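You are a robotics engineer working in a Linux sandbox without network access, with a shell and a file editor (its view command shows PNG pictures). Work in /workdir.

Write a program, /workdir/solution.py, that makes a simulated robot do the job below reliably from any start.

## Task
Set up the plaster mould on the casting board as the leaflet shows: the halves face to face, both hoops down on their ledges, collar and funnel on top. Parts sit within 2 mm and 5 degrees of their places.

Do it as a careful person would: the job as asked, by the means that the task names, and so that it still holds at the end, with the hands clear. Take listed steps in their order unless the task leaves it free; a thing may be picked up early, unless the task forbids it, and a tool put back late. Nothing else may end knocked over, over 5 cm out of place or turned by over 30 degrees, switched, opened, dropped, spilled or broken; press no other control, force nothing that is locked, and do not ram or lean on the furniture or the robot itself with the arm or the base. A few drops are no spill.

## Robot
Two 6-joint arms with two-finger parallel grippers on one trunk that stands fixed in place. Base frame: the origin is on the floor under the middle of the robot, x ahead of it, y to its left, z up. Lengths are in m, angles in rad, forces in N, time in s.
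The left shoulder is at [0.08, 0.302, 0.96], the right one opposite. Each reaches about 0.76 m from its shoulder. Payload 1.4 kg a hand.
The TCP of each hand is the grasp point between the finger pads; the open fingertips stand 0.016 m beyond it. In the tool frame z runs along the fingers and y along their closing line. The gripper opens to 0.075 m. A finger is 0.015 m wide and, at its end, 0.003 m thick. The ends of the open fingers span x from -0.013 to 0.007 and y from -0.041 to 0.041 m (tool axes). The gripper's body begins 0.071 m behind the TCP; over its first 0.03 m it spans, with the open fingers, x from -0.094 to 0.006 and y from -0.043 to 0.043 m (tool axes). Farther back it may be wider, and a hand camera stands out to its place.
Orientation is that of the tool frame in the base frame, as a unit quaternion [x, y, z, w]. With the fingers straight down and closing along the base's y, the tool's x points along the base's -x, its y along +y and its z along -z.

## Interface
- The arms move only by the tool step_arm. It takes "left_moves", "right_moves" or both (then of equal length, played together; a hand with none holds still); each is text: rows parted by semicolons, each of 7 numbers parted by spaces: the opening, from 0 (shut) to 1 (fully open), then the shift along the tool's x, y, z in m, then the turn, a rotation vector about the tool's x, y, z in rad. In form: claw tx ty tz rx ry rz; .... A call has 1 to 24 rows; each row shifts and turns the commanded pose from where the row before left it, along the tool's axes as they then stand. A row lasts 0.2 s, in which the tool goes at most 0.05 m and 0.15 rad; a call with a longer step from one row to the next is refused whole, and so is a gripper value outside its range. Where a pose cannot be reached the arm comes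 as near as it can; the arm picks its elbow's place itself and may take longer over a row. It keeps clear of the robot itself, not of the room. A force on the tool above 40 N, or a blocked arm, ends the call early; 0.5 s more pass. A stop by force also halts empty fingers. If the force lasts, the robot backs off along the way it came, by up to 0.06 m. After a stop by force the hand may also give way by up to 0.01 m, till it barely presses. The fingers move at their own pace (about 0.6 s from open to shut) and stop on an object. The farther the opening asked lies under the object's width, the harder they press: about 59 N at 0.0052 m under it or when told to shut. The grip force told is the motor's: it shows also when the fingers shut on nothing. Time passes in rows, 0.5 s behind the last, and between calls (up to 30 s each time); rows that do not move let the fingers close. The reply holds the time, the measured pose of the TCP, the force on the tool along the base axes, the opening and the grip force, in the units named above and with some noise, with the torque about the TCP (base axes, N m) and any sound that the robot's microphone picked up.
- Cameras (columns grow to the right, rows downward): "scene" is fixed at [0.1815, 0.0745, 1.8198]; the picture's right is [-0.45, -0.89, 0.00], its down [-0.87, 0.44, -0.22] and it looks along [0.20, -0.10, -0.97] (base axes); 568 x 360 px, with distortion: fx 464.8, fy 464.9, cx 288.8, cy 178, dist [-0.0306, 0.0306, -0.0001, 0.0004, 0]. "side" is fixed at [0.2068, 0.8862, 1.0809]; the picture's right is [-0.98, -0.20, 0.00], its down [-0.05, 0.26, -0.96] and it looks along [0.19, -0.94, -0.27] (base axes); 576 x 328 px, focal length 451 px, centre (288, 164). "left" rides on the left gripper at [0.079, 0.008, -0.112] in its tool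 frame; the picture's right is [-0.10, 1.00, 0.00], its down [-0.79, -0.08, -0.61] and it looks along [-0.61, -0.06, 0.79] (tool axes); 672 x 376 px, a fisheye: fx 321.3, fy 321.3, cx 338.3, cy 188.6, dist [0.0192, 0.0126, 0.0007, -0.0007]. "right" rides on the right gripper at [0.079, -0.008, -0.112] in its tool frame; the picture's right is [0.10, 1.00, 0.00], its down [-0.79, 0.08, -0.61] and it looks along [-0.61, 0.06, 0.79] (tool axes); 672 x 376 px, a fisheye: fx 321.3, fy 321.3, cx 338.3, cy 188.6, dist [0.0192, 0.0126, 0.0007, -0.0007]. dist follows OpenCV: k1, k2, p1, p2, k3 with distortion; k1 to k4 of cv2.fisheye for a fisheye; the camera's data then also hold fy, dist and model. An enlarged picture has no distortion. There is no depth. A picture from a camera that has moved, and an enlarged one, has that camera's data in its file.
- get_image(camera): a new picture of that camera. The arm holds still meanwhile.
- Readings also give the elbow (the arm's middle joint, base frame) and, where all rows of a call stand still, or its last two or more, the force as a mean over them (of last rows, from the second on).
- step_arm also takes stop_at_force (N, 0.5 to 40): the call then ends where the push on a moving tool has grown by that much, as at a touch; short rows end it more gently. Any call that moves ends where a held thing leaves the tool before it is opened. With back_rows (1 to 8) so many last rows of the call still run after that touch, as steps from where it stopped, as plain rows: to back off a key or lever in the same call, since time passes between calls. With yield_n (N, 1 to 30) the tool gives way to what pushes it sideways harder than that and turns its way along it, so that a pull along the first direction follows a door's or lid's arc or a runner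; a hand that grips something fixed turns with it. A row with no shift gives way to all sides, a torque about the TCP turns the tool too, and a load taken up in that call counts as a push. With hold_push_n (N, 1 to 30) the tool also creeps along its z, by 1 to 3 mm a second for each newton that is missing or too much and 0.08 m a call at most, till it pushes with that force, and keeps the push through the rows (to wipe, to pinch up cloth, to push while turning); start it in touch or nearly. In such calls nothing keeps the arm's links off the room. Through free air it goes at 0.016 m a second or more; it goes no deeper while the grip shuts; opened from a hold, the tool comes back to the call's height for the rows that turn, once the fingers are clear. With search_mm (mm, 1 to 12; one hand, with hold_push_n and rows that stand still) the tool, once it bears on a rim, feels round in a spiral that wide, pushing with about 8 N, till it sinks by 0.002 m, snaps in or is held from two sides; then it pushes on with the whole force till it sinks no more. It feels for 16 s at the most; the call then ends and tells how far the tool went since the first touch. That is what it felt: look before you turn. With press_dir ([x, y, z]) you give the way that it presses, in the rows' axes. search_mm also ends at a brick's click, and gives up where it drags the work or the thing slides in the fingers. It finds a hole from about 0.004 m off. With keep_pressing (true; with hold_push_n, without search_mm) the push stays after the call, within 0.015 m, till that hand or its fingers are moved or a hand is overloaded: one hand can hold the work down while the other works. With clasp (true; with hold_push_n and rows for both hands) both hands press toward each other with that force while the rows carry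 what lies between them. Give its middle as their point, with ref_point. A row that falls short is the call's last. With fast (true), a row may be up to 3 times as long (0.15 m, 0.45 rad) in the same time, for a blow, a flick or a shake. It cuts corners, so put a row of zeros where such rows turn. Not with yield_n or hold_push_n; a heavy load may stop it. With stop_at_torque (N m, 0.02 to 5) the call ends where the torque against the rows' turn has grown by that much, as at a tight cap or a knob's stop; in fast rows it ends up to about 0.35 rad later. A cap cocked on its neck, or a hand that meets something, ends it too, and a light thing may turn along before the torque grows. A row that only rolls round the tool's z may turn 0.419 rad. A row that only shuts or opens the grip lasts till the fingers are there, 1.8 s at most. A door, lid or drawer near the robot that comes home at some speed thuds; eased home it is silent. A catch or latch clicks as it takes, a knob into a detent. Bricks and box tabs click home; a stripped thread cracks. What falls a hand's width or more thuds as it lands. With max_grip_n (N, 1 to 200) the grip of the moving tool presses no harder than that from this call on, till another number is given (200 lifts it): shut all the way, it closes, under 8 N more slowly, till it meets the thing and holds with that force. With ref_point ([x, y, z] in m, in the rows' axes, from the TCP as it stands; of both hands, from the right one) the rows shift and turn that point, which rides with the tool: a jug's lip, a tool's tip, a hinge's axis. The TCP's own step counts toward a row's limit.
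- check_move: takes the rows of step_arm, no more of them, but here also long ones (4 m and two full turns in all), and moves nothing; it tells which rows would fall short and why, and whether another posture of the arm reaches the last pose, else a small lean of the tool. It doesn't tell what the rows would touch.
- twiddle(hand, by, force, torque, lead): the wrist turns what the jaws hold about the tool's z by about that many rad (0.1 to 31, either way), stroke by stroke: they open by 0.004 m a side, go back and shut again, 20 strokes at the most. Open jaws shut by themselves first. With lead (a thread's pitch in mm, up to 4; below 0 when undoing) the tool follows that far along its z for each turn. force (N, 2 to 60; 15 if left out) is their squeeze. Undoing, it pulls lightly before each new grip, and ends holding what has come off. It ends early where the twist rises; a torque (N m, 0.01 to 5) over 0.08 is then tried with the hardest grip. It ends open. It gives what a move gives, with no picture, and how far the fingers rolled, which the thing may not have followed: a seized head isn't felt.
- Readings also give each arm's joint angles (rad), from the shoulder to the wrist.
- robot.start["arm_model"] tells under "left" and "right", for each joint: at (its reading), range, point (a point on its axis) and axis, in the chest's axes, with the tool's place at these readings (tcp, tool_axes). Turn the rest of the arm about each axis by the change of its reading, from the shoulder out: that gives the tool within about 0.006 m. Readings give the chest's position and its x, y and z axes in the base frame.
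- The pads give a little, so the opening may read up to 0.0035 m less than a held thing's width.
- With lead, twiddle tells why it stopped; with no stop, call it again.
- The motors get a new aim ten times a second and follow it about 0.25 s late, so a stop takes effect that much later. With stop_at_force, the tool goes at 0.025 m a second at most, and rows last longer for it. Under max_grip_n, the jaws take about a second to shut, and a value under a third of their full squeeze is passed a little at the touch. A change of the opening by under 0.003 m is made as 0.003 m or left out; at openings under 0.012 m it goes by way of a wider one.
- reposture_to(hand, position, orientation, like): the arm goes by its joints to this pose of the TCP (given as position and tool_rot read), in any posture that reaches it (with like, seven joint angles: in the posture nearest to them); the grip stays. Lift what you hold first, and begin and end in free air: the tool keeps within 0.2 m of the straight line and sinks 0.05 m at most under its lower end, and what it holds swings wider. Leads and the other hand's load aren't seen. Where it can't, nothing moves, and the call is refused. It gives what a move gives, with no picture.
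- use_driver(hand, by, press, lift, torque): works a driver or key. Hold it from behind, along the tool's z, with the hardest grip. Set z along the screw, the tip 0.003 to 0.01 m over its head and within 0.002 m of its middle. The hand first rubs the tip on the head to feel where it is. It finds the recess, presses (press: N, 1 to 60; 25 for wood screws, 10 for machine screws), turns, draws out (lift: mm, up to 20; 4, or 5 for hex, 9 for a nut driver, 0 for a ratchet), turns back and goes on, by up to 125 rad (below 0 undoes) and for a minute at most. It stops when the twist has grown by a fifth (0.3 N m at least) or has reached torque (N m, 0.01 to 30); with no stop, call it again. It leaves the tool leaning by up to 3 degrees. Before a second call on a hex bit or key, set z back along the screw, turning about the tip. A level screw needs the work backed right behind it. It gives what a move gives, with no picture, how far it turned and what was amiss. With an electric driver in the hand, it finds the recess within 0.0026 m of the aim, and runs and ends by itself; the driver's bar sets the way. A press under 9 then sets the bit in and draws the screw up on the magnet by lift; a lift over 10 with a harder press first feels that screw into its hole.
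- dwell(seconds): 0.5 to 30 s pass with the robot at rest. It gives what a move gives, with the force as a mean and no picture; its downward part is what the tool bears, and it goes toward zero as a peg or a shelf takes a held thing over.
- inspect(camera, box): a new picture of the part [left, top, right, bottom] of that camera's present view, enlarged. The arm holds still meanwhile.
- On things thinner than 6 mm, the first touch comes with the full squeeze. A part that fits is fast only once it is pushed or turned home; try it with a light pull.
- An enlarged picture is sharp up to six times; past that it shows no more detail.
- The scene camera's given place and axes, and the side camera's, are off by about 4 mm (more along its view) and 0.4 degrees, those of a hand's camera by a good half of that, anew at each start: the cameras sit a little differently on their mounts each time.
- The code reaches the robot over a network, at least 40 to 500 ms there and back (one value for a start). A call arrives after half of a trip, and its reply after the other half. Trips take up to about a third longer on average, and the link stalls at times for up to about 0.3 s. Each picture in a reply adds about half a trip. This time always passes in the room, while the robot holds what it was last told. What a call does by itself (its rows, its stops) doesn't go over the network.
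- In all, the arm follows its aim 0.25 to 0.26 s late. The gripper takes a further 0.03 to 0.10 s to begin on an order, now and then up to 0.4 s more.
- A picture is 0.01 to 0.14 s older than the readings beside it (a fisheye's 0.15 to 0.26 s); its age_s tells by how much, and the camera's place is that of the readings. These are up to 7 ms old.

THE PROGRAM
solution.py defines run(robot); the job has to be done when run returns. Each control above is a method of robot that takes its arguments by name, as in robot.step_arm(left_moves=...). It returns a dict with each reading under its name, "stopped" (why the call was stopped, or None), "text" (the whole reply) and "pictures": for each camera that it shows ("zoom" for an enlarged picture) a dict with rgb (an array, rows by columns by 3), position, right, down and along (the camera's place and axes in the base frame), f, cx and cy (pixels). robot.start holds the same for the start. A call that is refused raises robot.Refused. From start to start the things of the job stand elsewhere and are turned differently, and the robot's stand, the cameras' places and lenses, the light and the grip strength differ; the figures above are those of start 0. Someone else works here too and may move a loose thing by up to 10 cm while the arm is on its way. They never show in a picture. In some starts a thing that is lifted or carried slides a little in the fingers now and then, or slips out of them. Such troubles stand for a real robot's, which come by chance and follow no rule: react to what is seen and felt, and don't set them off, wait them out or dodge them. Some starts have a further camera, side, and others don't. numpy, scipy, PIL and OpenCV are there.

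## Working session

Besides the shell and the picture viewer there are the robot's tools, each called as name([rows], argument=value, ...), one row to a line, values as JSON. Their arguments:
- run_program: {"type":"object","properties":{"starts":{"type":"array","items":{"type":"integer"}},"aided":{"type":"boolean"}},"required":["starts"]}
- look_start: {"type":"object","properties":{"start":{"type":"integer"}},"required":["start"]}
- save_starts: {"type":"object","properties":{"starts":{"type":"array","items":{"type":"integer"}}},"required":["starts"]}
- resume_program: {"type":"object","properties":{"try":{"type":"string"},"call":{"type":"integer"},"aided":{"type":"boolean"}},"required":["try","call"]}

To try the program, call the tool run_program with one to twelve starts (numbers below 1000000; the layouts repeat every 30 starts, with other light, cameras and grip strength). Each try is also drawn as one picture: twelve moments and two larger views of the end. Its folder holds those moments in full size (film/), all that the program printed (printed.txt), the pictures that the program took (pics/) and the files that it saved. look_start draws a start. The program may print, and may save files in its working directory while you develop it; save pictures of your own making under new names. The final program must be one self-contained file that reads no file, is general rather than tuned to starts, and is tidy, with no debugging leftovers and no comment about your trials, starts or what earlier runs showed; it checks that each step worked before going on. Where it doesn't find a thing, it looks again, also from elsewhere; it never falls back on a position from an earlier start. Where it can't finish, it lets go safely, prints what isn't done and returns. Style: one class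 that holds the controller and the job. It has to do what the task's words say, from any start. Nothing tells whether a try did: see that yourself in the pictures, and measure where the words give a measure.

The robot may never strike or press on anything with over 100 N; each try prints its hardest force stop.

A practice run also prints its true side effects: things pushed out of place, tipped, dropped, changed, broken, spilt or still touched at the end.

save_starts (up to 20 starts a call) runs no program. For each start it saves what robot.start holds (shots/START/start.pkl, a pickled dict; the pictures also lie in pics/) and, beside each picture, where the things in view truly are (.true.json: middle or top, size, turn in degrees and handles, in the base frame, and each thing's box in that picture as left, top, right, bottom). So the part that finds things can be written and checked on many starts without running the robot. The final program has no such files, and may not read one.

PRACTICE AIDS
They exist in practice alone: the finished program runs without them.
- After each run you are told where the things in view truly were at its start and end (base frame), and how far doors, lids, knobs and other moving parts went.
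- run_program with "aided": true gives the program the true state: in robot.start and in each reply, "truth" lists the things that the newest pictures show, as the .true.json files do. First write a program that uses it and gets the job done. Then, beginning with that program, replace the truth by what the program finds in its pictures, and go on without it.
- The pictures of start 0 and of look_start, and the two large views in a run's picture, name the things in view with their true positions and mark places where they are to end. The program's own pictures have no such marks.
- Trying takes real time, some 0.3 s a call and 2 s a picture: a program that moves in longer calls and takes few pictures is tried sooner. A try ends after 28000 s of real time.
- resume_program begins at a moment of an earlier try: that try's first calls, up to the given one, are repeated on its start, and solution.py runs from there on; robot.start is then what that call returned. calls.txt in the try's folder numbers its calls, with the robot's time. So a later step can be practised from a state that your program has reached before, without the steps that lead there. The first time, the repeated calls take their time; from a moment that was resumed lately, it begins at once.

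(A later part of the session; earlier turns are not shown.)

run_program(starts=[330,281,284,285,286,287,290,293,294,295,296,297])

```text
start 330: the program ran to its end; ended at 615 s after 376 calls; force stops 0; side effects: none; picture: runs/075_start330/film.png
truly, at the start (base frame, m): casting board middle [0.44, 0.13, 0.763], turned -90.0 degrees; plaster mould foot middle [0.302, 0.095, 0.763], turned -19.0 degrees; plaster mould half middle [0.555, 0.213, 0.793], turned 57.0 degrees; plaster mould half middle [0.556, -0.019, 0.793], turned -53.0 degrees; blue mould hoop middle [0.308, 0.292, 0.757], turned -67.0 degrees; red mould hoop middle [0.565, 0.351, 0.757], turned -82.0 degrees; plaster mould collar middle [0.427, -0.03, 0.76], turned 154.0 degrees; yellow funnel middle [0.299, -0.016, 0.781], turned -105.0 degrees; funnel holder middle [0.299, -0.016, 0.76], turned -105.0 degrees
truly, at the end (base frame, m): casting board middle [0.44, 0.13, 0.763], turned -90.0 degrees; plaster mould foot middle [0.44, 0.13, 0.783], turned -90.0 degrees; plaster mould half middle [0.44, 0.106, 0.833], turned -90.0 degrees; plaster mould half middle [0.44, 0.154, 0.833], turned 90.0 degrees; blue mould hoop middle [0.439, 0.13, 0.815], turned -90.0 degrees; red mould hoop middle [0.44, 0.13, 0.849], turned -90.0 degrees; plaster mould collar middle [0.439, 0.13, 0.88], turned 90.0 degrees; yellow funnel middle [0.439, 0.13, 0.9], turned -47.0 degrees
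Trouble: the half isn't where it was.
Trouble: the blue didn't go home.
The mould is set up.

start 281: the program ran to its end; ended at 531 s after 355 calls; force stops 0; side effects: none; picture: runs/075_start281/film.png
truly, at the start (base frame, m): casting board middle [0.427, -0.021, 0.763], turned -89.0 degrees; plaster mould foot middle [0.298, 0.027, 0.763], turned -7.0 degrees; plaster mould half middle [0.542, -0.046, 0.793], turned -1.0 degrees; plaster mould half middle [0.429, -0.2, 0.793], turned -51.0 degrees; blue mould hoop middle [0.394, 0.139, 0.757], turned 146.0 degrees; red mould hoop middle [0.519, 0.123, 0.757], turned -135.0 degrees; plaster mould collar middle [0.313, -0.254, 0.76], turned -24.0 degrees; yellow funnel middle [0.331, -0.162, 0.781], turned -104.0 degrees; funnel holder middle [0.331, -0.162, 0.76], turned -104.0 degrees; plaster mould leaflet middle [0.693, -0.096, 0.883], turned -89.0 degrees
truly, at the end (base frame, m): casting board middle [0.427, -0.021, 0.763], turned -89.0 degrees; plaster mould foot middle [0.427, -0.021, 0.783], turned 92.0 degrees; plaster mould half middle [0.427, -0.046, 0.833], turned -88.0 degrees; plaster mould half middle [0.426, 0.003, 0.833], turned 92.0 degrees; blue mould hoop middle [0.427, -0.022, 0.815], turned 92.0 degrees; red mould hoop middle [0.426, -0.021, 0.849], turned 92.0 degrees; plaster mould collar middle [0.426, -0.022, 0.88], turned 92.0 degrees; yellow funnel middle [0.426, -0.022, 0.9], turned 176.0 degrees
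Trouble: the right arm stopped short: stopped in row 5 (right hand): the held thing left the tool; the commanded pose is now the measured one.
The mould is set up.

start 284: the program ran to its end; ended at 450 s after 323 calls; force stops 0; side effects: none; picture: runs/075_start284/film.png
truly, at the start (base frame, m): casting board middle [0.453, 0.025, 0.763], turned 29.0 degrees; plaster mould foot middle [0.375, 0.206, 0.763], turned -37.0 degrees; plaster mould half middle [0.476, -0.14, 0.793], turned 36.0 degrees; plaster mould half middle [0.576, -0.248, 0.793], turned 135.0 degrees; blue mould hoop middle [0.294, 0.037, 0.757], turned -107.0 degrees; red mould hoop middle [0.516, 0.199, 0.757], turned -121.0 degrees; plaster mould collar middle [0.398, -0.202, 0.76], turned 91.0 degrees; yellow funnel middle [0.301, -0.205, 0.781], turned -92.0 degrees; funnel holder middle [0.301, -0.205, 0.76], turned -92.0 degrees
truly, at the end (base frame, m): casting board middle [0.453, 0.025, 0.763], turned 29.0 degrees; plaster mould foot middle [0.454, 0.026, 0.783], turned 29.0 degrees; plaster mould half middle [0.474, 0.037, 0.833], turned 29.0 degrees; plaster mould half middle [0.432, 0.014, 0.833], turned -151.0 degrees; blue mould hoop middle [0.453, 0.025, 0.815], turned -151.0 degrees; red mould hoop middle [0.453, 0.025, 0.849], turned -151.0 degrees; plaster mould collar middle [0.453, 0.025, 0.88], turned 29.0 degrees; yellow funnel middle [0.453, 0.025, 0.9], turned -151.0 degrees; funnel holder middle [0.3, -0.205, 0.76], turned -92.0 degrees
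Trouble: the foot caught on its way down.
The mould is set up.

start 285: the program ran to its end; ended at 492 s after 328 calls; force stops 0; side effects: none; picture: runs/075_start285/film.png
truly, at the start (base frame, m): casting board middle [0.469, -0.075, 0.763], turned -159.0 degrees; plaster mould foot middle [0.337, 0.194, 0.763], turned 75.0 degrees; plaster mould half middle [0.381, -0.32, 0.793], turned -84.0 degrees; plaster mould half middle [0.319, 0.038, 0.793], turned -156.0 degrees; blue mould hoop middle [0.522, 0.079, 0.757], turned -128.0 degrees; red mould hoop middle [0.474, 0.227, 0.757], turned -57.0 degrees; plaster mould collar middle [0.474, -0.213, 0.76], turned 152.0 degrees; yellow funnel middle [0.321, -0.151, 0.781], turned -54.0 degrees; funnel holder middle [0.321, -0.151, 0.76], turned -54.0 degrees; plaster mould leaflet middle [0.702, 0.039, 0.883], turned -89.0 degrees
truly, at the end (base frame, m): casting board middle [0.469, -0.075, 0.763], turned -159.0 degrees; plaster mould foot middle [0.469, -0.076, 0.783], turned 20.0 degrees; plaster mould half middle [0.491, -0.067, 0.833], turned 21.0 degrees; plaster mould half middle [0.446, -0.084, 0.833], turned -159.0 degrees; blue mould hoop middle [0.469, -0.075, 0.815], turned -159.0 degrees; red mould hoop middle [0.469, -0.075, 0.849], turned 21.0 degrees; plaster mould collar middle [0.468, -0.076, 0.88], turned -159.0 degrees; yellow funnel middle [0.468, -0.076, 0.9], turned 43.0 degrees
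Trouble: the red caught on its way down.
Trouble: the red caught on its way down.
The mould is set up.

start 286: the program ran to its end; ended at 600 s after 369 calls; force stops 0; side effects: none; picture: runs/075_start286/film.png
truly, at the start (base frame, m): casting board middle [0.467, 0.018, 0.763], turned 177.0 degrees; plaster mould foot middle [0.348, 0.187, 0.763], turned 44.0 degrees; plaster mould half middle [0.369, -0.268, 0.793], turned -104.0 degrees; plaster mould half middle [0.571, -0.25, 0.793], turned -156.0 degrees; blue mould hoop middle [0.483, 0.205, 0.757], turned -87.0 degrees; red mould hoop middle [0.595, 0.179, 0.757], turned 4.0 degrees; plaster mould collar middle [0.46, -0.249, 0.76], turned -109.0 degrees; yellow funnel middle [0.435, -0.111, 0.781], turned -66.0 degrees; funnel holder middle [0.435, -0.111, 0.76], turned -66.0 degrees; brass thumb nut middle [0.62, 0.517, 0.757], turned 90.0 degrees
truly, at the end (base frame, m): casting board middle [0.467, 0.018, 0.763], turned 177.0 degrees; plaster mould foot middle [0.467, 0.018, 0.783], turned -3.0 degrees; plaster mould half middle [0.443, 0.019, 0.833], turned 177.0 degrees; plaster mould half middle [0.491, 0.017, 0.833], turned -3.0 degrees; blue mould hoop middle [0.467, 0.018, 0.815], turned -3.0 degrees; red mould hoop middle [0.467, 0.019, 0.849], turned -3.0 degrees; plaster mould collar middle [0.467, 0.018, 0.88], turned 177.0 degrees; yellow funnel middle [0.467, 0.018, 0.9], turned -46.0 degrees
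Trouble: the half isn't where it was.
The mould is set up.

start 287: the program ran to its end; ended at 505 s after 341 calls; force stops 0; side effects: none; picture: runs/075_start287/film.png
truly, at the start (base frame, m): casting board middle [0.375, 0.048, 0.763], turned -109.0 degrees; plaster mould foot middle [0.277, 0.257, 0.763], turned -97.0 degrees; plaster mould half middle [0.482, -0.092, 0.793], turned -167.0 degrees; plaster mould half middle [0.381, -0.172, 0.793], turned -81.0 degrees; blue mould hoop middle [0.367, 0.229, 0.757], turned -86.0 degrees; red mould hoop middle [0.482, 0.314, 0.757], turned -164.0 degrees; plaster mould collar middle [0.25, -0.009, 0.76], turned -88.0 degrees; yellow funnel middle [0.277, -0.12, 0.781], turned -78.0 degrees; funnel holder middle [0.277, -0.12, 0.76], turned -78.0 degrees; plaster mould leaflet middle [0.704, 0.061, 0.883], turned -75.0 degrees
truly, at the end (base frame, m): casting board middle [0.375, 0.048, 0.763], turned -109.0 degrees; plaster mould foot middle [0.375, 0.048, 0.783], turned 72.0 degrees; plaster mould half middle [0.382, 0.071, 0.833], turned 72.0 degrees; plaster mould half middle [0.367, 0.025, 0.833], turned -108.0 degrees; blue mould hoop middle [0.375, 0.048, 0.815], turned -108.0 degrees; red mould hoop middle [0.375, 0.049, 0.849], turned 72.0 degrees; plaster mould collar middle [0.374, 0.049, 0.88], turned -108.0 degrees; yellow funnel middle [0.374, 0.049, 0.9], turned -45.0 degrees; brass thumb nut middle [0.52, 0.567, 0.757], turned 90.0 degrees
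Trouble: the blue caught on its way down.
The mould is set up.

start 290: the program ran to its end; ended at 575 s after 328 calls; force stops 0; side effects: none; picture: runs/075_start290/film.png
truly, at the start (base frame, m): casting board middle [0.466, 0.125, 0.763], turned -93.0 degrees; plaster mould foot middle [0.324, 0.368, 0.763], turned 89.0 degrees; plaster mould half middle [0.404, -0.13, 0.793], turned -88.0 degrees; plaster mould half middle [0.435, -0.01, 0.793], turned -139.0 degrees; blue mould hoop middle [0.552, 0.312, 0.757], turned 45.0 degrees; red mould hoop middle [0.338, 0.187, 0.757], turned -118.0 degrees; plaster mould collar middle [0.559, -0.03, 0.76], turned -153.0 degrees; yellow funnel middle [0.299, -0.013, 0.781], turned -101.0 degrees; funnel holder middle [0.299, -0.013, 0.76], turned -101.0 degrees
truly, at the end (base frame, m): casting board middle [0.466, 0.125, 0.763], turned -93.0 degrees; plaster mould foot middle [0.467, 0.125, 0.783], turned -93.0 degrees; plaster mould half middle [0.468, 0.149, 0.833], turned 87.0 degrees; plaster mould half middle [0.465, 0.101, 0.833], turned -93.0 degrees; blue mould hoop middle [0.466, 0.125, 0.815], turned -94.0 degrees; red mould hoop middle [0.466, 0.126, 0.849], turned 87.0 degrees; plaster mould collar middle [0.466, 0.125, 0.88], turned -93.0 degrees; yellow funnel middle [0.466, 0.125, 0.9], turned -13.0 degrees
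Trouble: the blue caught on its way down.
The mould is set up.

start 293: the program ran to its end; ended at 523 s after 335 calls; force stops 0; side effects: none; picture: runs/075_start293/film.png
truly, at the start (base frame, m): casting board middle [0.425, -0.027, 0.763], turned -98.0 degrees; plaster mould foot middle [0.312, 0.147, 0.763], turned -109.0 degrees; plaster mould half middle [0.299, -0.004, 0.793], turned -159.0 degrees; plaster mould half middle [0.48, -0.207, 0.793], turned -157.0 degrees; blue mould hoop middle [0.412, 0.129, 0.757], turned -76.0 degrees; red mould hoop middle [0.513, 0.161, 0.757], turned -102.0 degrees; plaster mould collar middle [0.377, -0.262, 0.76], turned 82.0 degrees; yellow funnel middle [0.295, -0.161, 0.781], turned -89.0 degrees; funnel holder middle [0.295, -0.161, 0.76], turned -89.0 degrees; plaster mould leaflet middle [0.701, -0.057, 0.883], turned -92.0 degrees
truly, at the end (base frame, m): casting board middle [0.425, -0.027, 0.763], turned -98.0 degrees; plaster mould foot middle [0.425, -0.027, 0.783], turned -98.0 degrees; plaster mould half middle [0.422, -0.051, 0.833], turned -97.0 degrees; plaster mould half middle [0.428, -0.003, 0.833], turned 83.0 degrees; blue mould hoop middle [0.425, -0.027, 0.815], turned -97.0 degrees; red mould hoop middle [0.425, -0.026, 0.849], turned -97.0 degrees; plaster mould collar middle [0.425, -0.027, 0.88], turned 83.0 degrees; yellow funnel middle [0.425, -0.027, 0.9], turned 9.0 degrees
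The mould is set up.

start 294: the program ran to its end; ended at 429 s after 300 calls; force stops 0; side effects: none; picture: runs/075_start294/film.png
truly, at the start (base frame, m): casting board middle [0.474, -0.043, 0.763], turned -163.0 degrees; plaster mould foot middle [0.395, 0.113, 0.763], turned -117.0 degrees; plaster mould half middle [0.313, -0.048, 0.793], turned -140.0 degrees; plaster mould half middle [0.504, -0.269, 0.793], turned 77.0 degrees; blue mould hoop middle [0.298, 0.157, 0.757], turned -90.0 degrees; red mould hoop middle [0.43, 0.27, 0.757], turned 117.0 degrees; plaster mould collar middle [0.417, -0.275, 0.76], turned 105.0 degrees; yellow funnel middle [0.308, -0.198, 0.781], turned -112.0 degrees; funnel holder middle [0.308, -0.198, 0.76], turned -112.0 degrees
truly, at the end (base frame, m): casting board middle [0.474, -0.043, 0.763], turned -163.0 degrees; plaster mould foot middle [0.474, -0.043, 0.783], turned -163.0 degrees; plaster mould half middle [0.45, -0.05, 0.833], turned -163.0 degrees; plaster mould half middle [0.496, -0.036, 0.833], turned 17.0 degrees; blue mould hoop middle [0.474, -0.043, 0.815], turned -163.0 degrees; red mould hoop middle [0.473, -0.043, 0.849], turned -163.0 degrees; plaster mould collar middle [0.473, -0.043, 0.88], turned -163.0 degrees; yellow funnel middle [0.473, -0.043, 0.9], turned -5.0 degrees
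The mould is set up.

start 295: the program ran to its end; ended at 460 s after 322 calls; force stops 0; side effects: none; picture: runs/075_start295/film.png
truly, at the start (base frame, m): casting board middle [0.36, -0.059, 0.763], turned -138.0 degrees; plaster mould foot middle [0.544, 0.127, 0.763], turned 54.0 degrees; plaster mould half middle [0.558, -0.236, 0.793], turned -178.0 degrees; plaster mould half middle [0.455, -0.207, 0.793], turned 118.0 degrees; blue mould hoop middle [0.346, 0.134, 0.757], turned -113.0 degrees; red mould hoop middle [0.525, -0.029, 0.757], turned 12.0 degrees; plaster mould collar middle [0.317, -0.319, 0.76], turned -39.0 degrees; yellow funnel middle [0.365, -0.222, 0.781], turned -77.0 degrees; funnel holder middle [0.365, -0.222, 0.76], turned -77.0 degrees
truly, at the end (base frame, m): casting board middle [0.36, -0.059, 0.763], turned -138.0 degrees; plaster mould foot middle [0.36, -0.058, 0.783], turned -138.0 degrees; plaster mould half middle [0.341, -0.075, 0.833], turned -138.0 degrees; plaster mould half middle [0.377, -0.043, 0.833], turned 42.0 degrees; blue mould hoop middle [0.359, -0.059, 0.815], turned -138.0 degrees; red mould hoop middle [0.359, -0.059, 0.849], turned 42.0 degrees; plaster mould collar middle [0.359, -0.059, 0.88], turned 42.0 degrees; yellow funnel middle [0.359, -0.059, 0.9], turned -146.0 degrees; funnel holder middle [0.364, -0.222, 0.76], turned -77.0 degrees
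The mould is set up.

start 296: the program ran to its end; ended at 601 s after 396 calls; force stops 0; side effects: none; picture: runs/075_start296/film.png
truly, at the start (base frame, m): casting board middle [0.534, 0.084, 0.763], turned 6.0 degrees; plaster mould foot middle [0.365, 0.23, 0.763], turned 23.0 degrees; plaster mould half middle [0.564, -0.076, 0.793], turned 99.0 degrees; plaster mould half middle [0.353, 0.043, 0.793], turned 69.0 degrees; blue mould hoop middle [0.566, 0.243, 0.757], turned -99.0 degrees; red mould hoop middle [0.587, 0.361, 0.757], turned 98.0 degrees; plaster mould collar middle [0.43, -0.177, 0.76], turned 179.0 degrees; yellow funnel middle [0.352, -0.05, 0.781], turned -77.0 degrees; funnel holder middle [0.352, -0.05, 0.76], turned -77.0 degrees
truly, at the end (base frame, m): casting board middle [0.534, 0.084, 0.763], turned 6.0 degrees; plaster mould foot middle [0.535, 0.083, 0.783], turned 5.0 degrees; plaster mould half middle [0.558, 0.086, 0.833], turned 5.0 degrees; plaster mould half middle [0.51, 0.082, 0.833], turned -175.0 degrees; blue mould hoop middle [0.534, 0.084, 0.815], turned 5.0 degrees; red mould hoop middle [0.534, 0.084, 0.849], turned 5.0 degrees; plaster mould collar middle [0.535, 0.084, 0.88], turned -175.0 degrees; yellow funnel middle [0.534, 0.084, 0.9], turned -88.0 degrees
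Trouble: the blue didn't go home.
The mould is set up.

start 297: the program ran to its end; ended at 605 s after 338 calls; force stops 0; side effects: none; picture: runs/075_start297/film.png
truly, at the start (base frame, m): casting board middle [0.434, -0.004, 0.763], turned 5.0 degrees; plaster mould foot middle [0.322, 0.275, 0.763], turned -13.0 degrees; plaster mould half middle [0.4, -0.231, 0.793], turned -60.0 degrees; plaster mould half middle [0.577, -0.277, 0.793], turned 3.0 degrees; blue mould hoop middle [0.273, 0.154, 0.757], turned -83.0 degrees; red mould hoop middle [0.461, 0.178, 0.757], turned 71.0 degrees; plaster mould collar middle [0.266, 0.02, 0.76], turned 57.0 degrees; yellow funnel middle [0.252, -0.183, 0.781], turned -89.0 degrees; funnel holder middle [0.252, -0.183, 0.76], turned -89.0 degrees
truly, at the end (base frame, m): casting board middle [0.434, -0.004, 0.763], turned 5.0 degrees; plaster mould foot middle [0.433, -0.004, 0.783], turned 4.0 degrees; plaster mould half middle [0.409, -0.006, 0.833], turned -176.0 degrees; plaster mould half middle [0.457, -0.002, 0.833], turned 4.0 degrees; blue mould hoop middle [0.433, -0.004, 0.815], turned -176.0 degrees; red mould hoop middle [0.433, -0.004, 0.849], turned 4.0 degrees; plaster mould collar middle [0.433, -0.004, 0.88], turned -176.0 degrees; yellow funnel middle [0.433, -0.004, 0.9], turned -19.0 degrees; brass thumb nut middle [0.52, 0.517, 0.757], turned 90.0 degrees
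Trouble: the right arm stopped short: stopped in row 6 (right hand): the held thing left the tool; the commanded pose is now the measured one.
The mould is set up.
```

run_program(starts=[298,301,302,303,304,305,306,308,312,318,337,382])

```text
start 298: the program ran to its end; ended at 653 s after 415 calls; force stops 0; side effects: none; picture: runs/076_start298/film.png
truly, at the start (base frame, m): casting board middle [0.521, -0.079, 0.763], turned -86.0 degrees; plaster mould foot middle [0.418, 0.087, 0.763], turned 97.0 degrees; plaster mould half middle [0.422, -0.323, 0.793], turned 53.0 degrees; plaster mould half middle [0.626, -0.24, 0.793], turned -3.0 degrees; blue mould hoop middle [0.548, 0.186, 0.757], turned 19.0 degrees; red mould hoop middle [0.592, 0.089, 0.757], turned -165.0 degrees; plaster mould collar middle [0.539, -0.269, 0.76], turned -88.0 degrees; yellow funnel middle [0.404, -0.192, 0.781], turned -82.0 degrees; funnel holder middle [0.404, -0.192, 0.76], turned -82.0 degrees; brass thumb nut middle [0.67, 0.467, 0.757], turned 90.0 degrees
truly, at the end (base frame, m): casting board middle [0.521, -0.079, 0.763], turned -86.0 degrees; plaster mould foot middle [0.52, -0.079, 0.783], turned 94.0 degrees; plaster mould half middle [0.519, -0.055, 0.833], turned 94.0 degrees; plaster mould half middle [0.522, -0.103, 0.833], turned -86.0 degrees; blue mould hoop middle [0.521, -0.079, 0.815], turned -86.0 degrees; red mould hoop middle [0.521, -0.079, 0.849], turned 94.0 degrees; plaster mould collar middle [0.52, -0.079, 0.88], turned -86.0 degrees; yellow funnel middle [0.52, -0.079, 0.9], turned -165.0 degrees
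Trouble: the right arm stopped short: stopped in row 7 (right hand): the held thing left the tool; the commanded pose is now the measured one.
Trouble: the half isn't where it was.
Trouble: the blue caught on its way down.
Trouble: the right arm stopped short: stopped in row 6 (right hand): the held thing left the tool; the commanded pose is now the measured one.
The mould is set up.

start 301: the program ran to its end; ended at 874 s after 470 calls; force stops 0; side effects: none; picture: runs/076_start301/film.png
truly, at the start (base frame, m): casting board middle [0.475, 0.056, 0.763], turned -44.0 degrees; plaster mould foot middle [0.217, 0.155, 0.763], turned 121.0 degrees; plaster mould half middle [0.34, 0.026, 0.793], turned 122.0 degrees; plaster mould half middle [0.631, 0.071, 0.793], turned -151.0 degrees; blue mould hoop middle [0.354, 0.161, 0.757], turned -37.0 degrees; red mould hoop middle [0.45, 0.232, 0.757], turned 27.0 degrees; plaster mould collar middle [0.576, -0.155, 0.76], turned 70.0 degrees; yellow funnel middle [0.456, -0.08, 0.781], turned -37.0 degrees; funnel holder middle [0.456, -0.08, 0.76], turned -37.0 degrees; plaster mould leaflet middle [0.668, 0.285, 0.883], turned -42.0 degrees; brass thumb nut middle [0.179, 0.556, 0.757], turned 135.0 degrees
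truly, at the end (base frame, m): casting board middle [0.475, 0.056, 0.763], turned -44.0 degrees; plaster mould foot middle [0.474, 0.057, 0.783], turned 135.0 degrees; plaster mould half middle [0.457, 0.073, 0.833], turned 136.0 degrees; plaster mould half middle [0.491, 0.04, 0.833], turned -45.0 degrees; blue mould hoop middle [0.474, 0.057, 0.815], turned -44.0 degrees; red mould hoop middle [0.474, 0.056, 0.849], turned -45.0 degrees; plaster mould collar middle [0.474, 0.057, 0.88], turned -45.0 degrees; yellow funnel middle [0.473, 0.057, 0.9], turned 30.0 degrees; brass thumb nut middle [0.179, 0.556, 0.757], turned 135.0 degrees; brass thumb nut middle [0.221, 0.599, 0.757], turned 135.0 degrees; short frame rail middle [0.111, 0.667, 0.757], turned -135.0 degrees; short frame rail middle [0.066, 0.712, 0.757], turned 45.0 degrees; unfired bud vase middle [0.488, 0.686, 0.788], turned -45.0 degrees; long frame rail middle [0.151, 0.815, 0.757], turned 135.0 degrees
Trouble: the half caught on its way down.
Trouble: the funnel didn't go home.
The mould is set up.

start 302: the program ran to its end; ended at 586 s after 340 calls; force stops 0; side effects: none; picture: runs/076_start302/film.png
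truly, at the start (base frame, m): casting board middle [0.487, 0.174, 0.763], turned -89.0 degrees; plaster mould foot middle [0.356, 0.103, 0.763], turned -129.0 degrees; plaster mould half middle [0.546, 0.025, 0.793], turned -33.0 degrees; plaster mould half middle [0.516, -0.09, 0.793], turned -62.0 degrees; blue mould hoop middle [0.531, 0.403, 0.757], turned 11.0 degrees; red mould hoop middle [0.605, 0.183, 0.757], turned -92.0 degrees; plaster mould collar middle [0.389, -0.118, 0.76], turned -74.0 degrees; yellow funnel middle [0.363, -0.017, 0.781], turned -96.0 degrees; funnel holder middle [0.363, -0.017, 0.76], turned -96.0 degrees
truly, at the end (base frame, m): casting board middle [0.487, 0.174, 0.763], turned -89.0 degrees; plaster mould foot middle [0.487, 0.174, 0.783], turned -89.0 degrees; plaster mould half middle [0.487, 0.15, 0.833], turned -89.0 degrees; plaster mould half middle [0.486, 0.198, 0.833], turned 91.0 degrees; blue mould hoop middle [0.487, 0.174, 0.815], turned -89.0 degrees; red mould hoop middle [0.487, 0.174, 0.849], turned 91.0 degrees; plaster mould collar middle [0.487, 0.174, 0.88], turned -89.0 degrees; yellow funnel middle [0.487, 0.174, 0.9], turned -70.0 degrees
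Trouble: the foot isn't where it was.
The mould is set up.

start 303: the program ran to its end; ended at 608 s after 401 calls; force stops 0; side effects: none; picture: runs/076_start303/film.png
truly, at the start (base frame, m): casting board middle [0.482, -0.064, 0.763], turned 15.0 degrees; plaster mould foot middle [0.351, 0.171, 0.763], turned 41.0 degrees; plaster mould half middle [0.547, -0.2, 0.793], turned 84.0 degrees; plaster mould half middle [0.626, -0.259, 0.793], turned 19.0 degrees; blue mould hoop middle [0.483, 0.135, 0.757], turned -67.0 degrees; red mould hoop middle [0.605, 0.105, 0.757], turned -157.0 degrees; plaster mould collar middle [0.454, -0.209, 0.76], turned -122.0 degrees; yellow funnel middle [0.349, -0.228, 0.781], turned -99.0 degrees; funnel holder middle [0.349, -0.228, 0.76], turned -99.0 degrees; brass thumb nut middle [0.62, 0.467, 0.757], turned 90.0 degrees
truly, at the end (base frame, m): casting board middle [0.482, -0.064, 0.763], turned 15.0 degrees; plaster mould foot middle [0.482, -0.064, 0.783], turned 15.0 degrees; plaster mould half middle [0.505, -0.057, 0.833], turned 15.0 degrees; plaster mould half middle [0.458, -0.069, 0.833], turned -165.0 degrees; blue mould hoop middle [0.482, -0.063, 0.815], turned 15.0 degrees; red mould hoop middle [0.481, -0.064, 0.849], turned -165.0 degrees; plaster mould collar middle [0.482, -0.064, 0.88], turned -165.0 degrees; yellow funnel middle [0.482, -0.064, 0.9], turned -174.0 degrees; funnel holder middle [0.349, -0.228, 0.76], turned -99.0 degrees
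Trouble: the half caught on its way down.
Trouble: the collar isn't where it was.
The mould is set up.

start 304: the program ran to its end; ended at 538 s after 376 calls; force stops 0; side effects: none; picture: runs/076_start304/film.png
truly, at the start (base frame, m): casting board middle [0.548, 0.007, 0.763], turned -167.0 degrees; plaster mould foot middle [0.362, 0.182, 0.763], turned -137.0 degrees; plaster mould half middle [0.456, -0.137, 0.793], turned 171.0 degrees; plaster mould half middle [0.588, -0.163, 0.793], turned -37.0 degrees; blue mould hoop middle [0.526, 0.161, 0.757], turned -91.0 degrees; red mould hoop middle [0.587, 0.357, 0.757], turned -169.0 degrees; plaster mould collar middle [0.35, 0.077, 0.76], turned 7.0 degrees; yellow funnel middle [0.398, -0.012, 0.781], turned -104.0 degrees; funnel holder middle [0.398, -0.012, 0.76], turned -104.0 degrees
truly, at the end (base frame, m): casting board middle [0.548, 0.007, 0.763], turned -167.0 degrees; plaster mould foot middle [0.549, 0.007, 0.783], turned -167.0 degrees; plaster mould half middle [0.525, 0.002, 0.833], turned -167.0 degrees; plaster mould half middle [0.572, 0.012, 0.833], turned 13.0 degrees; blue mould hoop middle [0.548, 0.007, 0.815], turned 13.0 degrees; red mould hoop middle [0.548, 0.007, 0.849], turned -167.0 degrees; plaster mould collar middle [0.549, 0.007, 0.88], turned 13.0 degrees; yellow funnel middle [0.548, 0.007, 0.9], turned -49.0 degrees
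Trouble: the foot caught on its way down.
Trouble: the half isn't where it was.
The mould is set up.

start 305: the program ran to its end; ended at 585 s after 412 calls; force stops 0; side effects: none; picture: runs/076_start305/film.png
truly, at the start (base frame, m): casting board middle [0.589, -0.026, 0.763], turned 31.0 degrees; plaster mould foot middle [0.414, 0.038, 0.763], turned -36.0 degrees; plaster mould half middle [0.388, -0.221, 0.793], turned 56.0 degrees; plaster mould half middle [0.687, -0.174, 0.793], turned -93.0 degrees; blue mould hoop middle [0.52, 0.24, 0.757], turned 87.0 degrees; red mould hoop middle [0.635, 0.14, 0.757], turned 117.0 degrees; plaster mould collar middle [0.488, -0.214, 0.76], turned -131.0 degrees; yellow funnel middle [0.442, -0.069, 0.781], turned -79.0 degrees; funnel holder middle [0.442, -0.069, 0.76], turned -79.0 degrees
truly, at the end (base frame, m): casting board middle [0.589, -0.026, 0.763], turned 31.0 degrees; plaster mould foot middle [0.589, -0.026, 0.783], turned 31.0 degrees; plaster mould half middle [0.61, -0.013, 0.833], turned 31.0 degrees; plaster mould half middle [0.569, -0.038, 0.833], turned -149.0 degrees; blue mould hoop middle [0.59, -0.026, 0.815], turned 31.0 degrees; red mould hoop middle [0.589, -0.026, 0.849], turned -149.0 degrees; plaster mould collar middle [0.589, -0.025, 0.88], turned -149.0 degrees; yellow funnel middle [0.589, -0.025, 0.9], turned -135.0 degrees
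The mould is set up.

start 306: the program ran to its end; ended at 482 s after 357 calls; force stops 0; side effects: none; picture: runs/076_start306/film.png
truly, at the start (base frame, m): casting board middle [0.486, 0.052, 0.763], turned -89.0 degrees; plaster mould foot middle [0.641, 0.11, 0.763], turned -93.0 degrees; plaster mould half middle [0.349, 0.044, 0.793], turned -101.0 degrees; plaster mould half middle [0.588, -0.075, 0.793], turned 99.0 degrees; blue mould hoop middle [0.377, 0.201, 0.757], turned -89.0 degrees; red mould hoop middle [0.564, 0.345, 0.757], turned 5.0 degrees; plaster mould collar middle [0.489, -0.155, 0.76], turned 104.0 degrees; yellow funnel middle [0.355, -0.06, 0.781], turned -71.0 degrees; funnel holder middle [0.355, -0.06, 0.76], turned -71.0 degrees
truly, at the end (base frame, m): casting board middle [0.486, 0.052, 0.763], turned -89.0 degrees; plaster mould foot middle [0.486, 0.053, 0.783], turned -90.0 degrees; plaster mould half middle [0.485, 0.029, 0.833], turned -90.0 degrees; plaster mould half middle [0.485, 0.077, 0.833], turned 90.0 degrees; blue mould hoop middle [0.485, 0.053, 0.815], turned -90.0 degrees; red mould hoop middle [0.485, 0.053, 0.849], turned -89.0 degrees; plaster mould collar middle [0.486, 0.053, 0.88], turned 91.0 degrees; yellow funnel middle [0.486, 0.053, 0.9], turned -50.0 degrees
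The mould is set up.

start 308: the program ran to its end; ended at 704 s after 457 calls; force stops 0; side effects: none; picture: runs/076_start308/film.png
truly, at the start (base frame, m): casting board middle [0.498, 0.066, 0.763], turned -86.0 degrees; plaster mould foot middle [0.38, 0.277, 0.763], turned -72.0 degrees; plaster mould half middle [0.61, 0.074, 0.793], turned 8.0 degrees; plaster mould half middle [0.535, -0.143, 0.793], turned -158.0 degrees; blue mould hoop middle [0.486, 0.334, 0.757], turned 106.0 degrees; red mould hoop middle [0.6, 0.259, 0.757], turned -90.0 degrees; plaster mould collar middle [0.397, -0.146, 0.76], turned 178.0 degrees; yellow funnel middle [0.375, 0.075, 0.781], turned -56.0 degrees; funnel holder middle [0.375, 0.075, 0.76], turned -56.0 degrees
truly, at the end (base frame, m): casting board middle [0.498, 0.066, 0.763], turned -86.0 degrees; plaster mould foot middle [0.498, 0.066, 0.783], turned 94.0 degrees; plaster mould half middle [0.499, 0.042, 0.833], turned -86.0 degrees; plaster mould half middle [0.496, 0.09, 0.833], turned 94.0 degrees; blue mould hoop middle [0.498, 0.066, 0.815], turned 94.0 degrees; red mould hoop middle [0.498, 0.066, 0.849], turned -86.0 degrees; plaster mould collar middle [0.498, 0.066, 0.88], turned 94.0 degrees; yellow funnel middle [0.498, 0.066, 0.9], turned -139.0 degrees
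Trouble: the left arm stopped short: stopped in row 7 (left hand): the held thing left the tool; the commanded pose is now the measured one.
Trouble: the red caught on its way down.
Trouble: the funnel caught on its way down.
The mould is set up.

start 312: the program ran to its end; ended at 602 s after 363 calls; force stops 0; side effects: none; picture: runs/076_start312/film.png
truly, at the start (base frame, m): casting board middle [0.497, 0.103, 0.763], turned -68.0 degrees; plaster mould foot middle [0.427, 0.275, 0.763], turned 85.0 degrees; plaster mould half middle [0.45, -0.154, 0.793], turned -161.0 degrees; plaster mould half middle [0.615, -0.167, 0.793], turned -153.0 degrees; blue mould hoop middle [0.357, 0.123, 0.757], turned -99.0 degrees; red mould hoop middle [0.539, 0.321, 0.757], turned -129.0 degrees; plaster mould collar middle [0.47, -0.056, 0.76], turned -162.0 degrees; yellow funnel middle [0.363, -0.053, 0.781], turned -102.0 degrees; funnel holder middle [0.363, -0.053, 0.76], turned -102.0 degrees
truly, at the end (base frame, m): casting board middle [0.497, 0.103, 0.763], turned -68.0 degrees; plaster mould foot middle [0.497, 0.103, 0.783], turned 113.0 degrees; plaster mould half middle [0.505, 0.081, 0.833], turned -68.0 degrees; plaster mould half middle [0.487, 0.126, 0.833], turned 112.0 degrees; blue mould hoop middle [0.496, 0.103, 0.815], turned -68.0 degrees; red mould hoop middle [0.496, 0.104, 0.849], turned 112.0 degrees; plaster mould collar middle [0.496, 0.104, 0.88], turned 112.0 degrees; yellow funnel middle [0.496, 0.104, 0.9], turned -82.0 degrees
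Trouble: the left arm stopped short: stopped in row 8 (left hand): the held thing left the tool; the commanded pose is now the measured one.
The mould is set up.

start 318: the program ran to its end; ended at 530 s after 373 calls; force stops 0; side effects: none; picture: runs/076_start318/film.png
truly, at the start (base frame, m): casting board middle [0.606, 0.141, 0.763], turned -70.0 degrees; plaster mould foot middle [0.517, 0.457, 0.763], turned -73.0 degrees; plaster mould half middle [0.468, 0.094, 0.793], turned -179.0 degrees; plaster mould half middle [0.566, -0.004, 0.793], turned -19.0 degrees; blue mould hoop middle [0.583, 0.331, 0.757], turned -93.0 degrees; red mould hoop middle [0.425, 0.24, 0.757], turned 99.0 degrees; plaster mould collar middle [0.476, -0.127, 0.76], turned 131.0 degrees; yellow funnel middle [0.418, 0.001, 0.781], turned -64.0 degrees; funnel holder middle [0.418, 0.001, 0.76], turned -64.0 degrees
truly, at the end (base frame, m): casting board middle [0.606, 0.141, 0.763], turned -70.0 degrees; plaster mould foot middle [0.605, 0.14, 0.783], turned 110.0 degrees; plaster mould half middle [0.597, 0.163, 0.833], turned 110.0 degrees; plaster mould half middle [0.614, 0.118, 0.833], turned -70.0 degrees; blue mould hoop middle [0.605, 0.141, 0.815], turned -70.0 degrees; red mould hoop middle [0.605, 0.141, 0.849], turned 110.0 degrees; plaster mould collar middle [0.605, 0.141, 0.88], turned 111.0 degrees; yellow funnel middle [0.605, 0.141, 0.9], turned -90.0 degrees
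Trouble: the foot couldn't be lined up.
The mould is set up.

start 337: the program ran to its end; ended at 668 s after 404 calls; force stops 0; side effects: none; picture: runs/076_start337/film.png
truly, at the start (base frame, m): casting board middle [0.463, 0.024, 0.763], turned 17.0 degrees; plaster mould foot middle [0.523, 0.316, 0.763], turned 4.0 degrees; plaster mould half middle [0.66, -0.098, 0.793], turned 113.0 degrees; plaster mould half middle [0.396, -0.192, 0.793], turned 130.0 degrees; blue mould hoop middle [0.444, 0.177, 0.757], turned 128.0 degrees; red mould hoop middle [0.562, 0.176, 0.757], turned 113.0 degrees; plaster mould collar middle [0.54, -0.163, 0.76], turned 123.0 degrees; yellow funnel middle [0.433, -0.108, 0.781], turned -86.0 degrees; funnel holder middle [0.433, -0.108, 0.76], turned -86.0 degrees
truly, at the end (base frame, m): casting board middle [0.463, 0.024, 0.763], turned 17.0 degrees; plaster mould foot middle [0.463, 0.024, 0.783], turned 17.0 degrees; plaster mould half middle [0.485, 0.031, 0.833], turned 17.0 degrees; plaster mould half middle [0.439, 0.016, 0.833], turned -163.0 degrees; blue mould hoop middle [0.463, 0.024, 0.815], turned -163.0 degrees; red mould hoop middle [0.462, 0.023, 0.849], turned -163.0 degrees; plaster mould collar middle [0.462, 0.023, 0.88], turned -163.0 degrees; yellow funnel middle [0.462, 0.023, 0.9], turned 0.0 degrees
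Trouble: the half caught on its way down.
The mould is set up.

start 382: the program ran to its end; ended at 576 s after 413 calls; force stops 0; side effects: none; picture: runs/076_start382/film.png
truly, at the start (base frame, m): casting board middle [0.651, 0.073, 0.763], turned 5.0 degrees; plaster mould foot middle [0.475, 0.128, 0.763], turned -176.0 degrees; plaster mould half middle [0.464, 0.041, 0.793], turned -155.0 degrees; plaster mould half middle [0.623, -0.109, 0.793], turned -64.0 degrees; blue mould hoop middle [0.494, 0.296, 0.757], turned 156.0 degrees; red mould hoop middle [0.691, 0.268, 0.757], turned -142.0 degrees; plaster mould collar middle [0.524, -0.161, 0.76], turned 21.0 degrees; yellow funnel middle [0.484, -0.063, 0.781], turned -75.0 degrees
truly, at the end (base frame, m): casting board middle [0.651, 0.073, 0.763], turned 5.0 degrees; plaster mould foot middle [0.65, 0.074, 0.783], turned -175.0 degrees; plaster mould half middle [0.627, 0.072, 0.833], turned -176.0 degrees; plaster mould half middle [0.674, 0.075, 0.833], turned 4.0 degrees; blue mould hoop middle [0.651, 0.074, 0.815], turned -176.0 degrees; red mould hoop middle [0.651, 0.073, 0.849], turned -176.0 degrees; plaster mould collar middle [0.65, 0.074, 0.88], turned 5.0 degrees; yellow funnel middle [0.65, 0.074, 0.9], turned -66.0 degrees
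The mould is set up.
```

```bash
cd /workdir && ls runs/076_start301/pics | grep zoom.png | sort -n | tail -12 | tr '\n' ' '; sed -n 1,70p src/d_shapes.py; grep -n "^def fit" -A48 src/c_vision.py
```

```text
465_zoom.png 471_zoom.png 478_zoom.png 483_zoom.png 486_zoom.png 492_zoom.png 500_zoom.png 503_zoom.png 507_zoom.png 510_zoom.png 515_zoom.png 519_zoom.png 

# ---------------------------------------------------------------- the kit (mm; origins at the middle of the underside)

def board_shape():
    solids = [box("board", -75, 75, -60, 60, 2.8, 20, 0.9)]
    for sx in (1, -1):
        for sy in (1, -1):
            for (x0, x1), (y0, y1) in (((49.3, 58), (12.5, 39)), ((30.5, 58), (30.3, 39))):
                solids.append(box("cleat", *sorted((sx * x0, sx * x1)), *sorted((sy * y0, sy * y1)), 19, 26, 0.35))
    return shape(solids)


def key(x, y, z):
    return solid("plaster", circle(x, y, 5, z), circle(x, y, 4.6, z + 2), circle(x, y, 2.6, z + 6))


def half_shape():
    """The parting face looks along -x; the other three sides step in at two ledges."""
    def level(inset, z):
        return ring(-24, 24 - inset, inset - 29, 29 - inset, z)
    form = shape([solid("plaster", level(0, 0.4), level(0, 17.7)),
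                  solid("plaster", level(3.1, 17.7), level(3.1, 50.4), level(4.7, 52)),
                  solid("plaster", level(6.1, 52), level(6.1, 78.4), level(7.7, 80)), key(4, 0, 80)])
    whole = (form.points[:, 0] > -23.9 * MM) | (np.abs(form.points[:, 1]) > 13 * MM)
    form.points, form.tangents = form.points[whole], form.tangents[whole]
    return form


def hoop_shape(paint, x, y, wall=2.85, top=13.8):
    form = shape([box(paint, -x, x, y - wall, y, 0.1, top), box(paint, -x, x, -y, wall - y, 0.1, top),
                  box(paint, x - wall, x, -y, y, 0.1, top), box(paint, -x, wall - x, -y, y, 0.1, top)])
    sharp = (np.abs(form.points[:, 0]) < (x - 1.5) * MM) | (np.abs(form.points[:, 1]) < (y - 1.5) * MM)
    form.points, form.tangents = form.points[sharp], form.tangents[sharp]
    return form


def funnel_shape(sides=24):
    """Stem, cone and a wall of staves round a core that stands for the shaded inside."""
    def level(radius, z):
        return circle(0, 0, radius, z, sides)
    wall = np.array([[level(25.9, 42), level(24.5, 42)], [level(26, 47.3), level(24.6, 48.4)]])
    return shape([solid("yellow", level(12.5, 13.6), level(25.8, 35.7), level(25.9, 42)),
                  solid("yellow", level(6.8, 0), level(7.8, 1.7), level(7.8, 13.6)),
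                  solid("hollow", level(24.5, 42), level(24.5, 46), edged=False)]
                 + [solid("yellow", *wall[:, [0, 0, 1, 1], [i - 1, i, i, i - 1]]) for i in range(sides)])


def easel_shape():
    x, y = EASEL_WIDTH / 2, EASEL_DEPTH
    return shape([solid("paper", ring(-x, x, 0, y + 5, 0), ring(-x, x, y, y + 5, EASEL_HEIGHT), edged=False)])


def trunk_shape():
    shoulders = [solid("unknown", circle(60, y, 55, 860), circle(60, y, 55, 1020), edged=False) for y in (-300, 300)]
    return shape([box("unknown", -80, 166, -438, 438, 800, 866, edged=False)] + shoulders)


SHAPES = {
    "board": board_shape(),
    "foot": shape([box("plaster", -48, 48, -29, 29, 1.7, 20)] + [key(x, y, 20) for x in (-32, 32) for y in (-14, 14)]),
    "half": half_shape(),
    "blue": hoop_shape("blue", 48.5, 29.55),
    "red": hoop_shape("red", 45.5, 26.5),
    "collar": shape([box("plaster", -42, 42, -23, 23, 0.7, 20)]),
    "funnel": funnel_shape(),
    "holder": shape([solid("table", circle(0, 0, 42, 0), circle(0, 0, 42, 21), edged=False)]),
    "easel": easel_shape(),
    "trunk": trunk_shape(),
    "hand": shape([box("unknown", -140, 115, -85, 85, -290, 20, edged=False)])}
245:def fit(view, bodies, free, prior, radii, coarse=0):
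246-    """Nudges the camera and the free bodies until their edges lie on those in the picture.
247-
248-    prior is the joint covariance of the nudges of the camera and of each free body; radii are the successive search
249-    distances in pixels, and coarse that of a first wide search. The result holds the new poses, the share of each
250-    body's edges that was found, and the terms (pull, firmness) of a Kalman update in those nudges.
251-    """
252-    view, bodies = Record(**vars(view)), [Record(shape=b.shape, pose=b.pose) for b in bodies]
253-    movers = [view] + [bodies[i] for i in free]
254-    before = [mover.pose for mover in movers]
255-    result = Record(nudges=np.zeros(len(prior)), pull=np.zeros(len(prior)), firmness=np.zeros(prior.shape))
256-
257-    def attach(edges):
258-        edges.slot = np.argmax(edges.owner[:, None] == np.array(free), axis=1) + 1
259-        frames = inverse(np.array([mover.pose for mover in movers]))[edges.slot]
260-        edges.local = carry(frames, edges.points[:, None])[:, 0]
261-
262-    def linearise(edges, normal):
263-        frames = np.array([mover.pose for mover in movers])[edges.slot]
264-        points, rows = carry(frames, edges.local[:, None])[:, 0], np.zeros((len(normal), len(movers), 6))
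265-        rows[:, 0] = -levers(view, points, normal, view.pose[:3, 3])
266-        rows[np.arange(len(rows)), edges.slot] = levers(view, points, normal, frames[:, :3, 3])
267-        return project(view, points)[0], rows.reshape(len(rows), -1)
268-
269-    def solve(rows, misses, weights):
270-        information = rows.T @ (rows * weights[:, None])
271-        damping = inverse(np.eye(len(prior)) + information @ prior)
272-        result.pull = damping @ (rows.T @ (weights * misses) + information @ result.nudges)
273-        result.firmness, result.nudges = damping @ information, prior @ result.pull
274-        for mover, frame, step in zip(movers, before, result.nudges.reshape(-1, 6)):
275-            mover.pose = nudged(frame, step)
276-
277-    edges = expected_edges(view, bodies, free)
278-    if coarse and edges.outline.sum() > 15:
279-        chosen, goal = coarse_shift(view, edges, coarse)
280-        edges = Record(points=edges.points[chosen], owner=edges.owner[chosen])
281-        attach(edges)
282-        for _ in range(3):
283-            (pixels, across), (_, down) = (linearise(edges, np.tile(axis, (len(goal), 1))) for axis in np.eye(2))
284-            solve(np.r_[across, down], (goal - pixels).T.ravel(), np.full(2 * len(goal), 1 / 900))
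285-    for number, radius in enumerate(radii):
286-        if number or coarse:
287-            edges = expected_edges(view, bodies, free)
288-        edges.found = np.zeros(len(edges.points), bool)
289-        if not len(edges.points):
290-            break
291-        find_edges(view, edges, radius)
292-        attach(edges)
293-        for slack in np.geomspace(radius * 0.7, max(0.8, radius * 0.2), 6):
```

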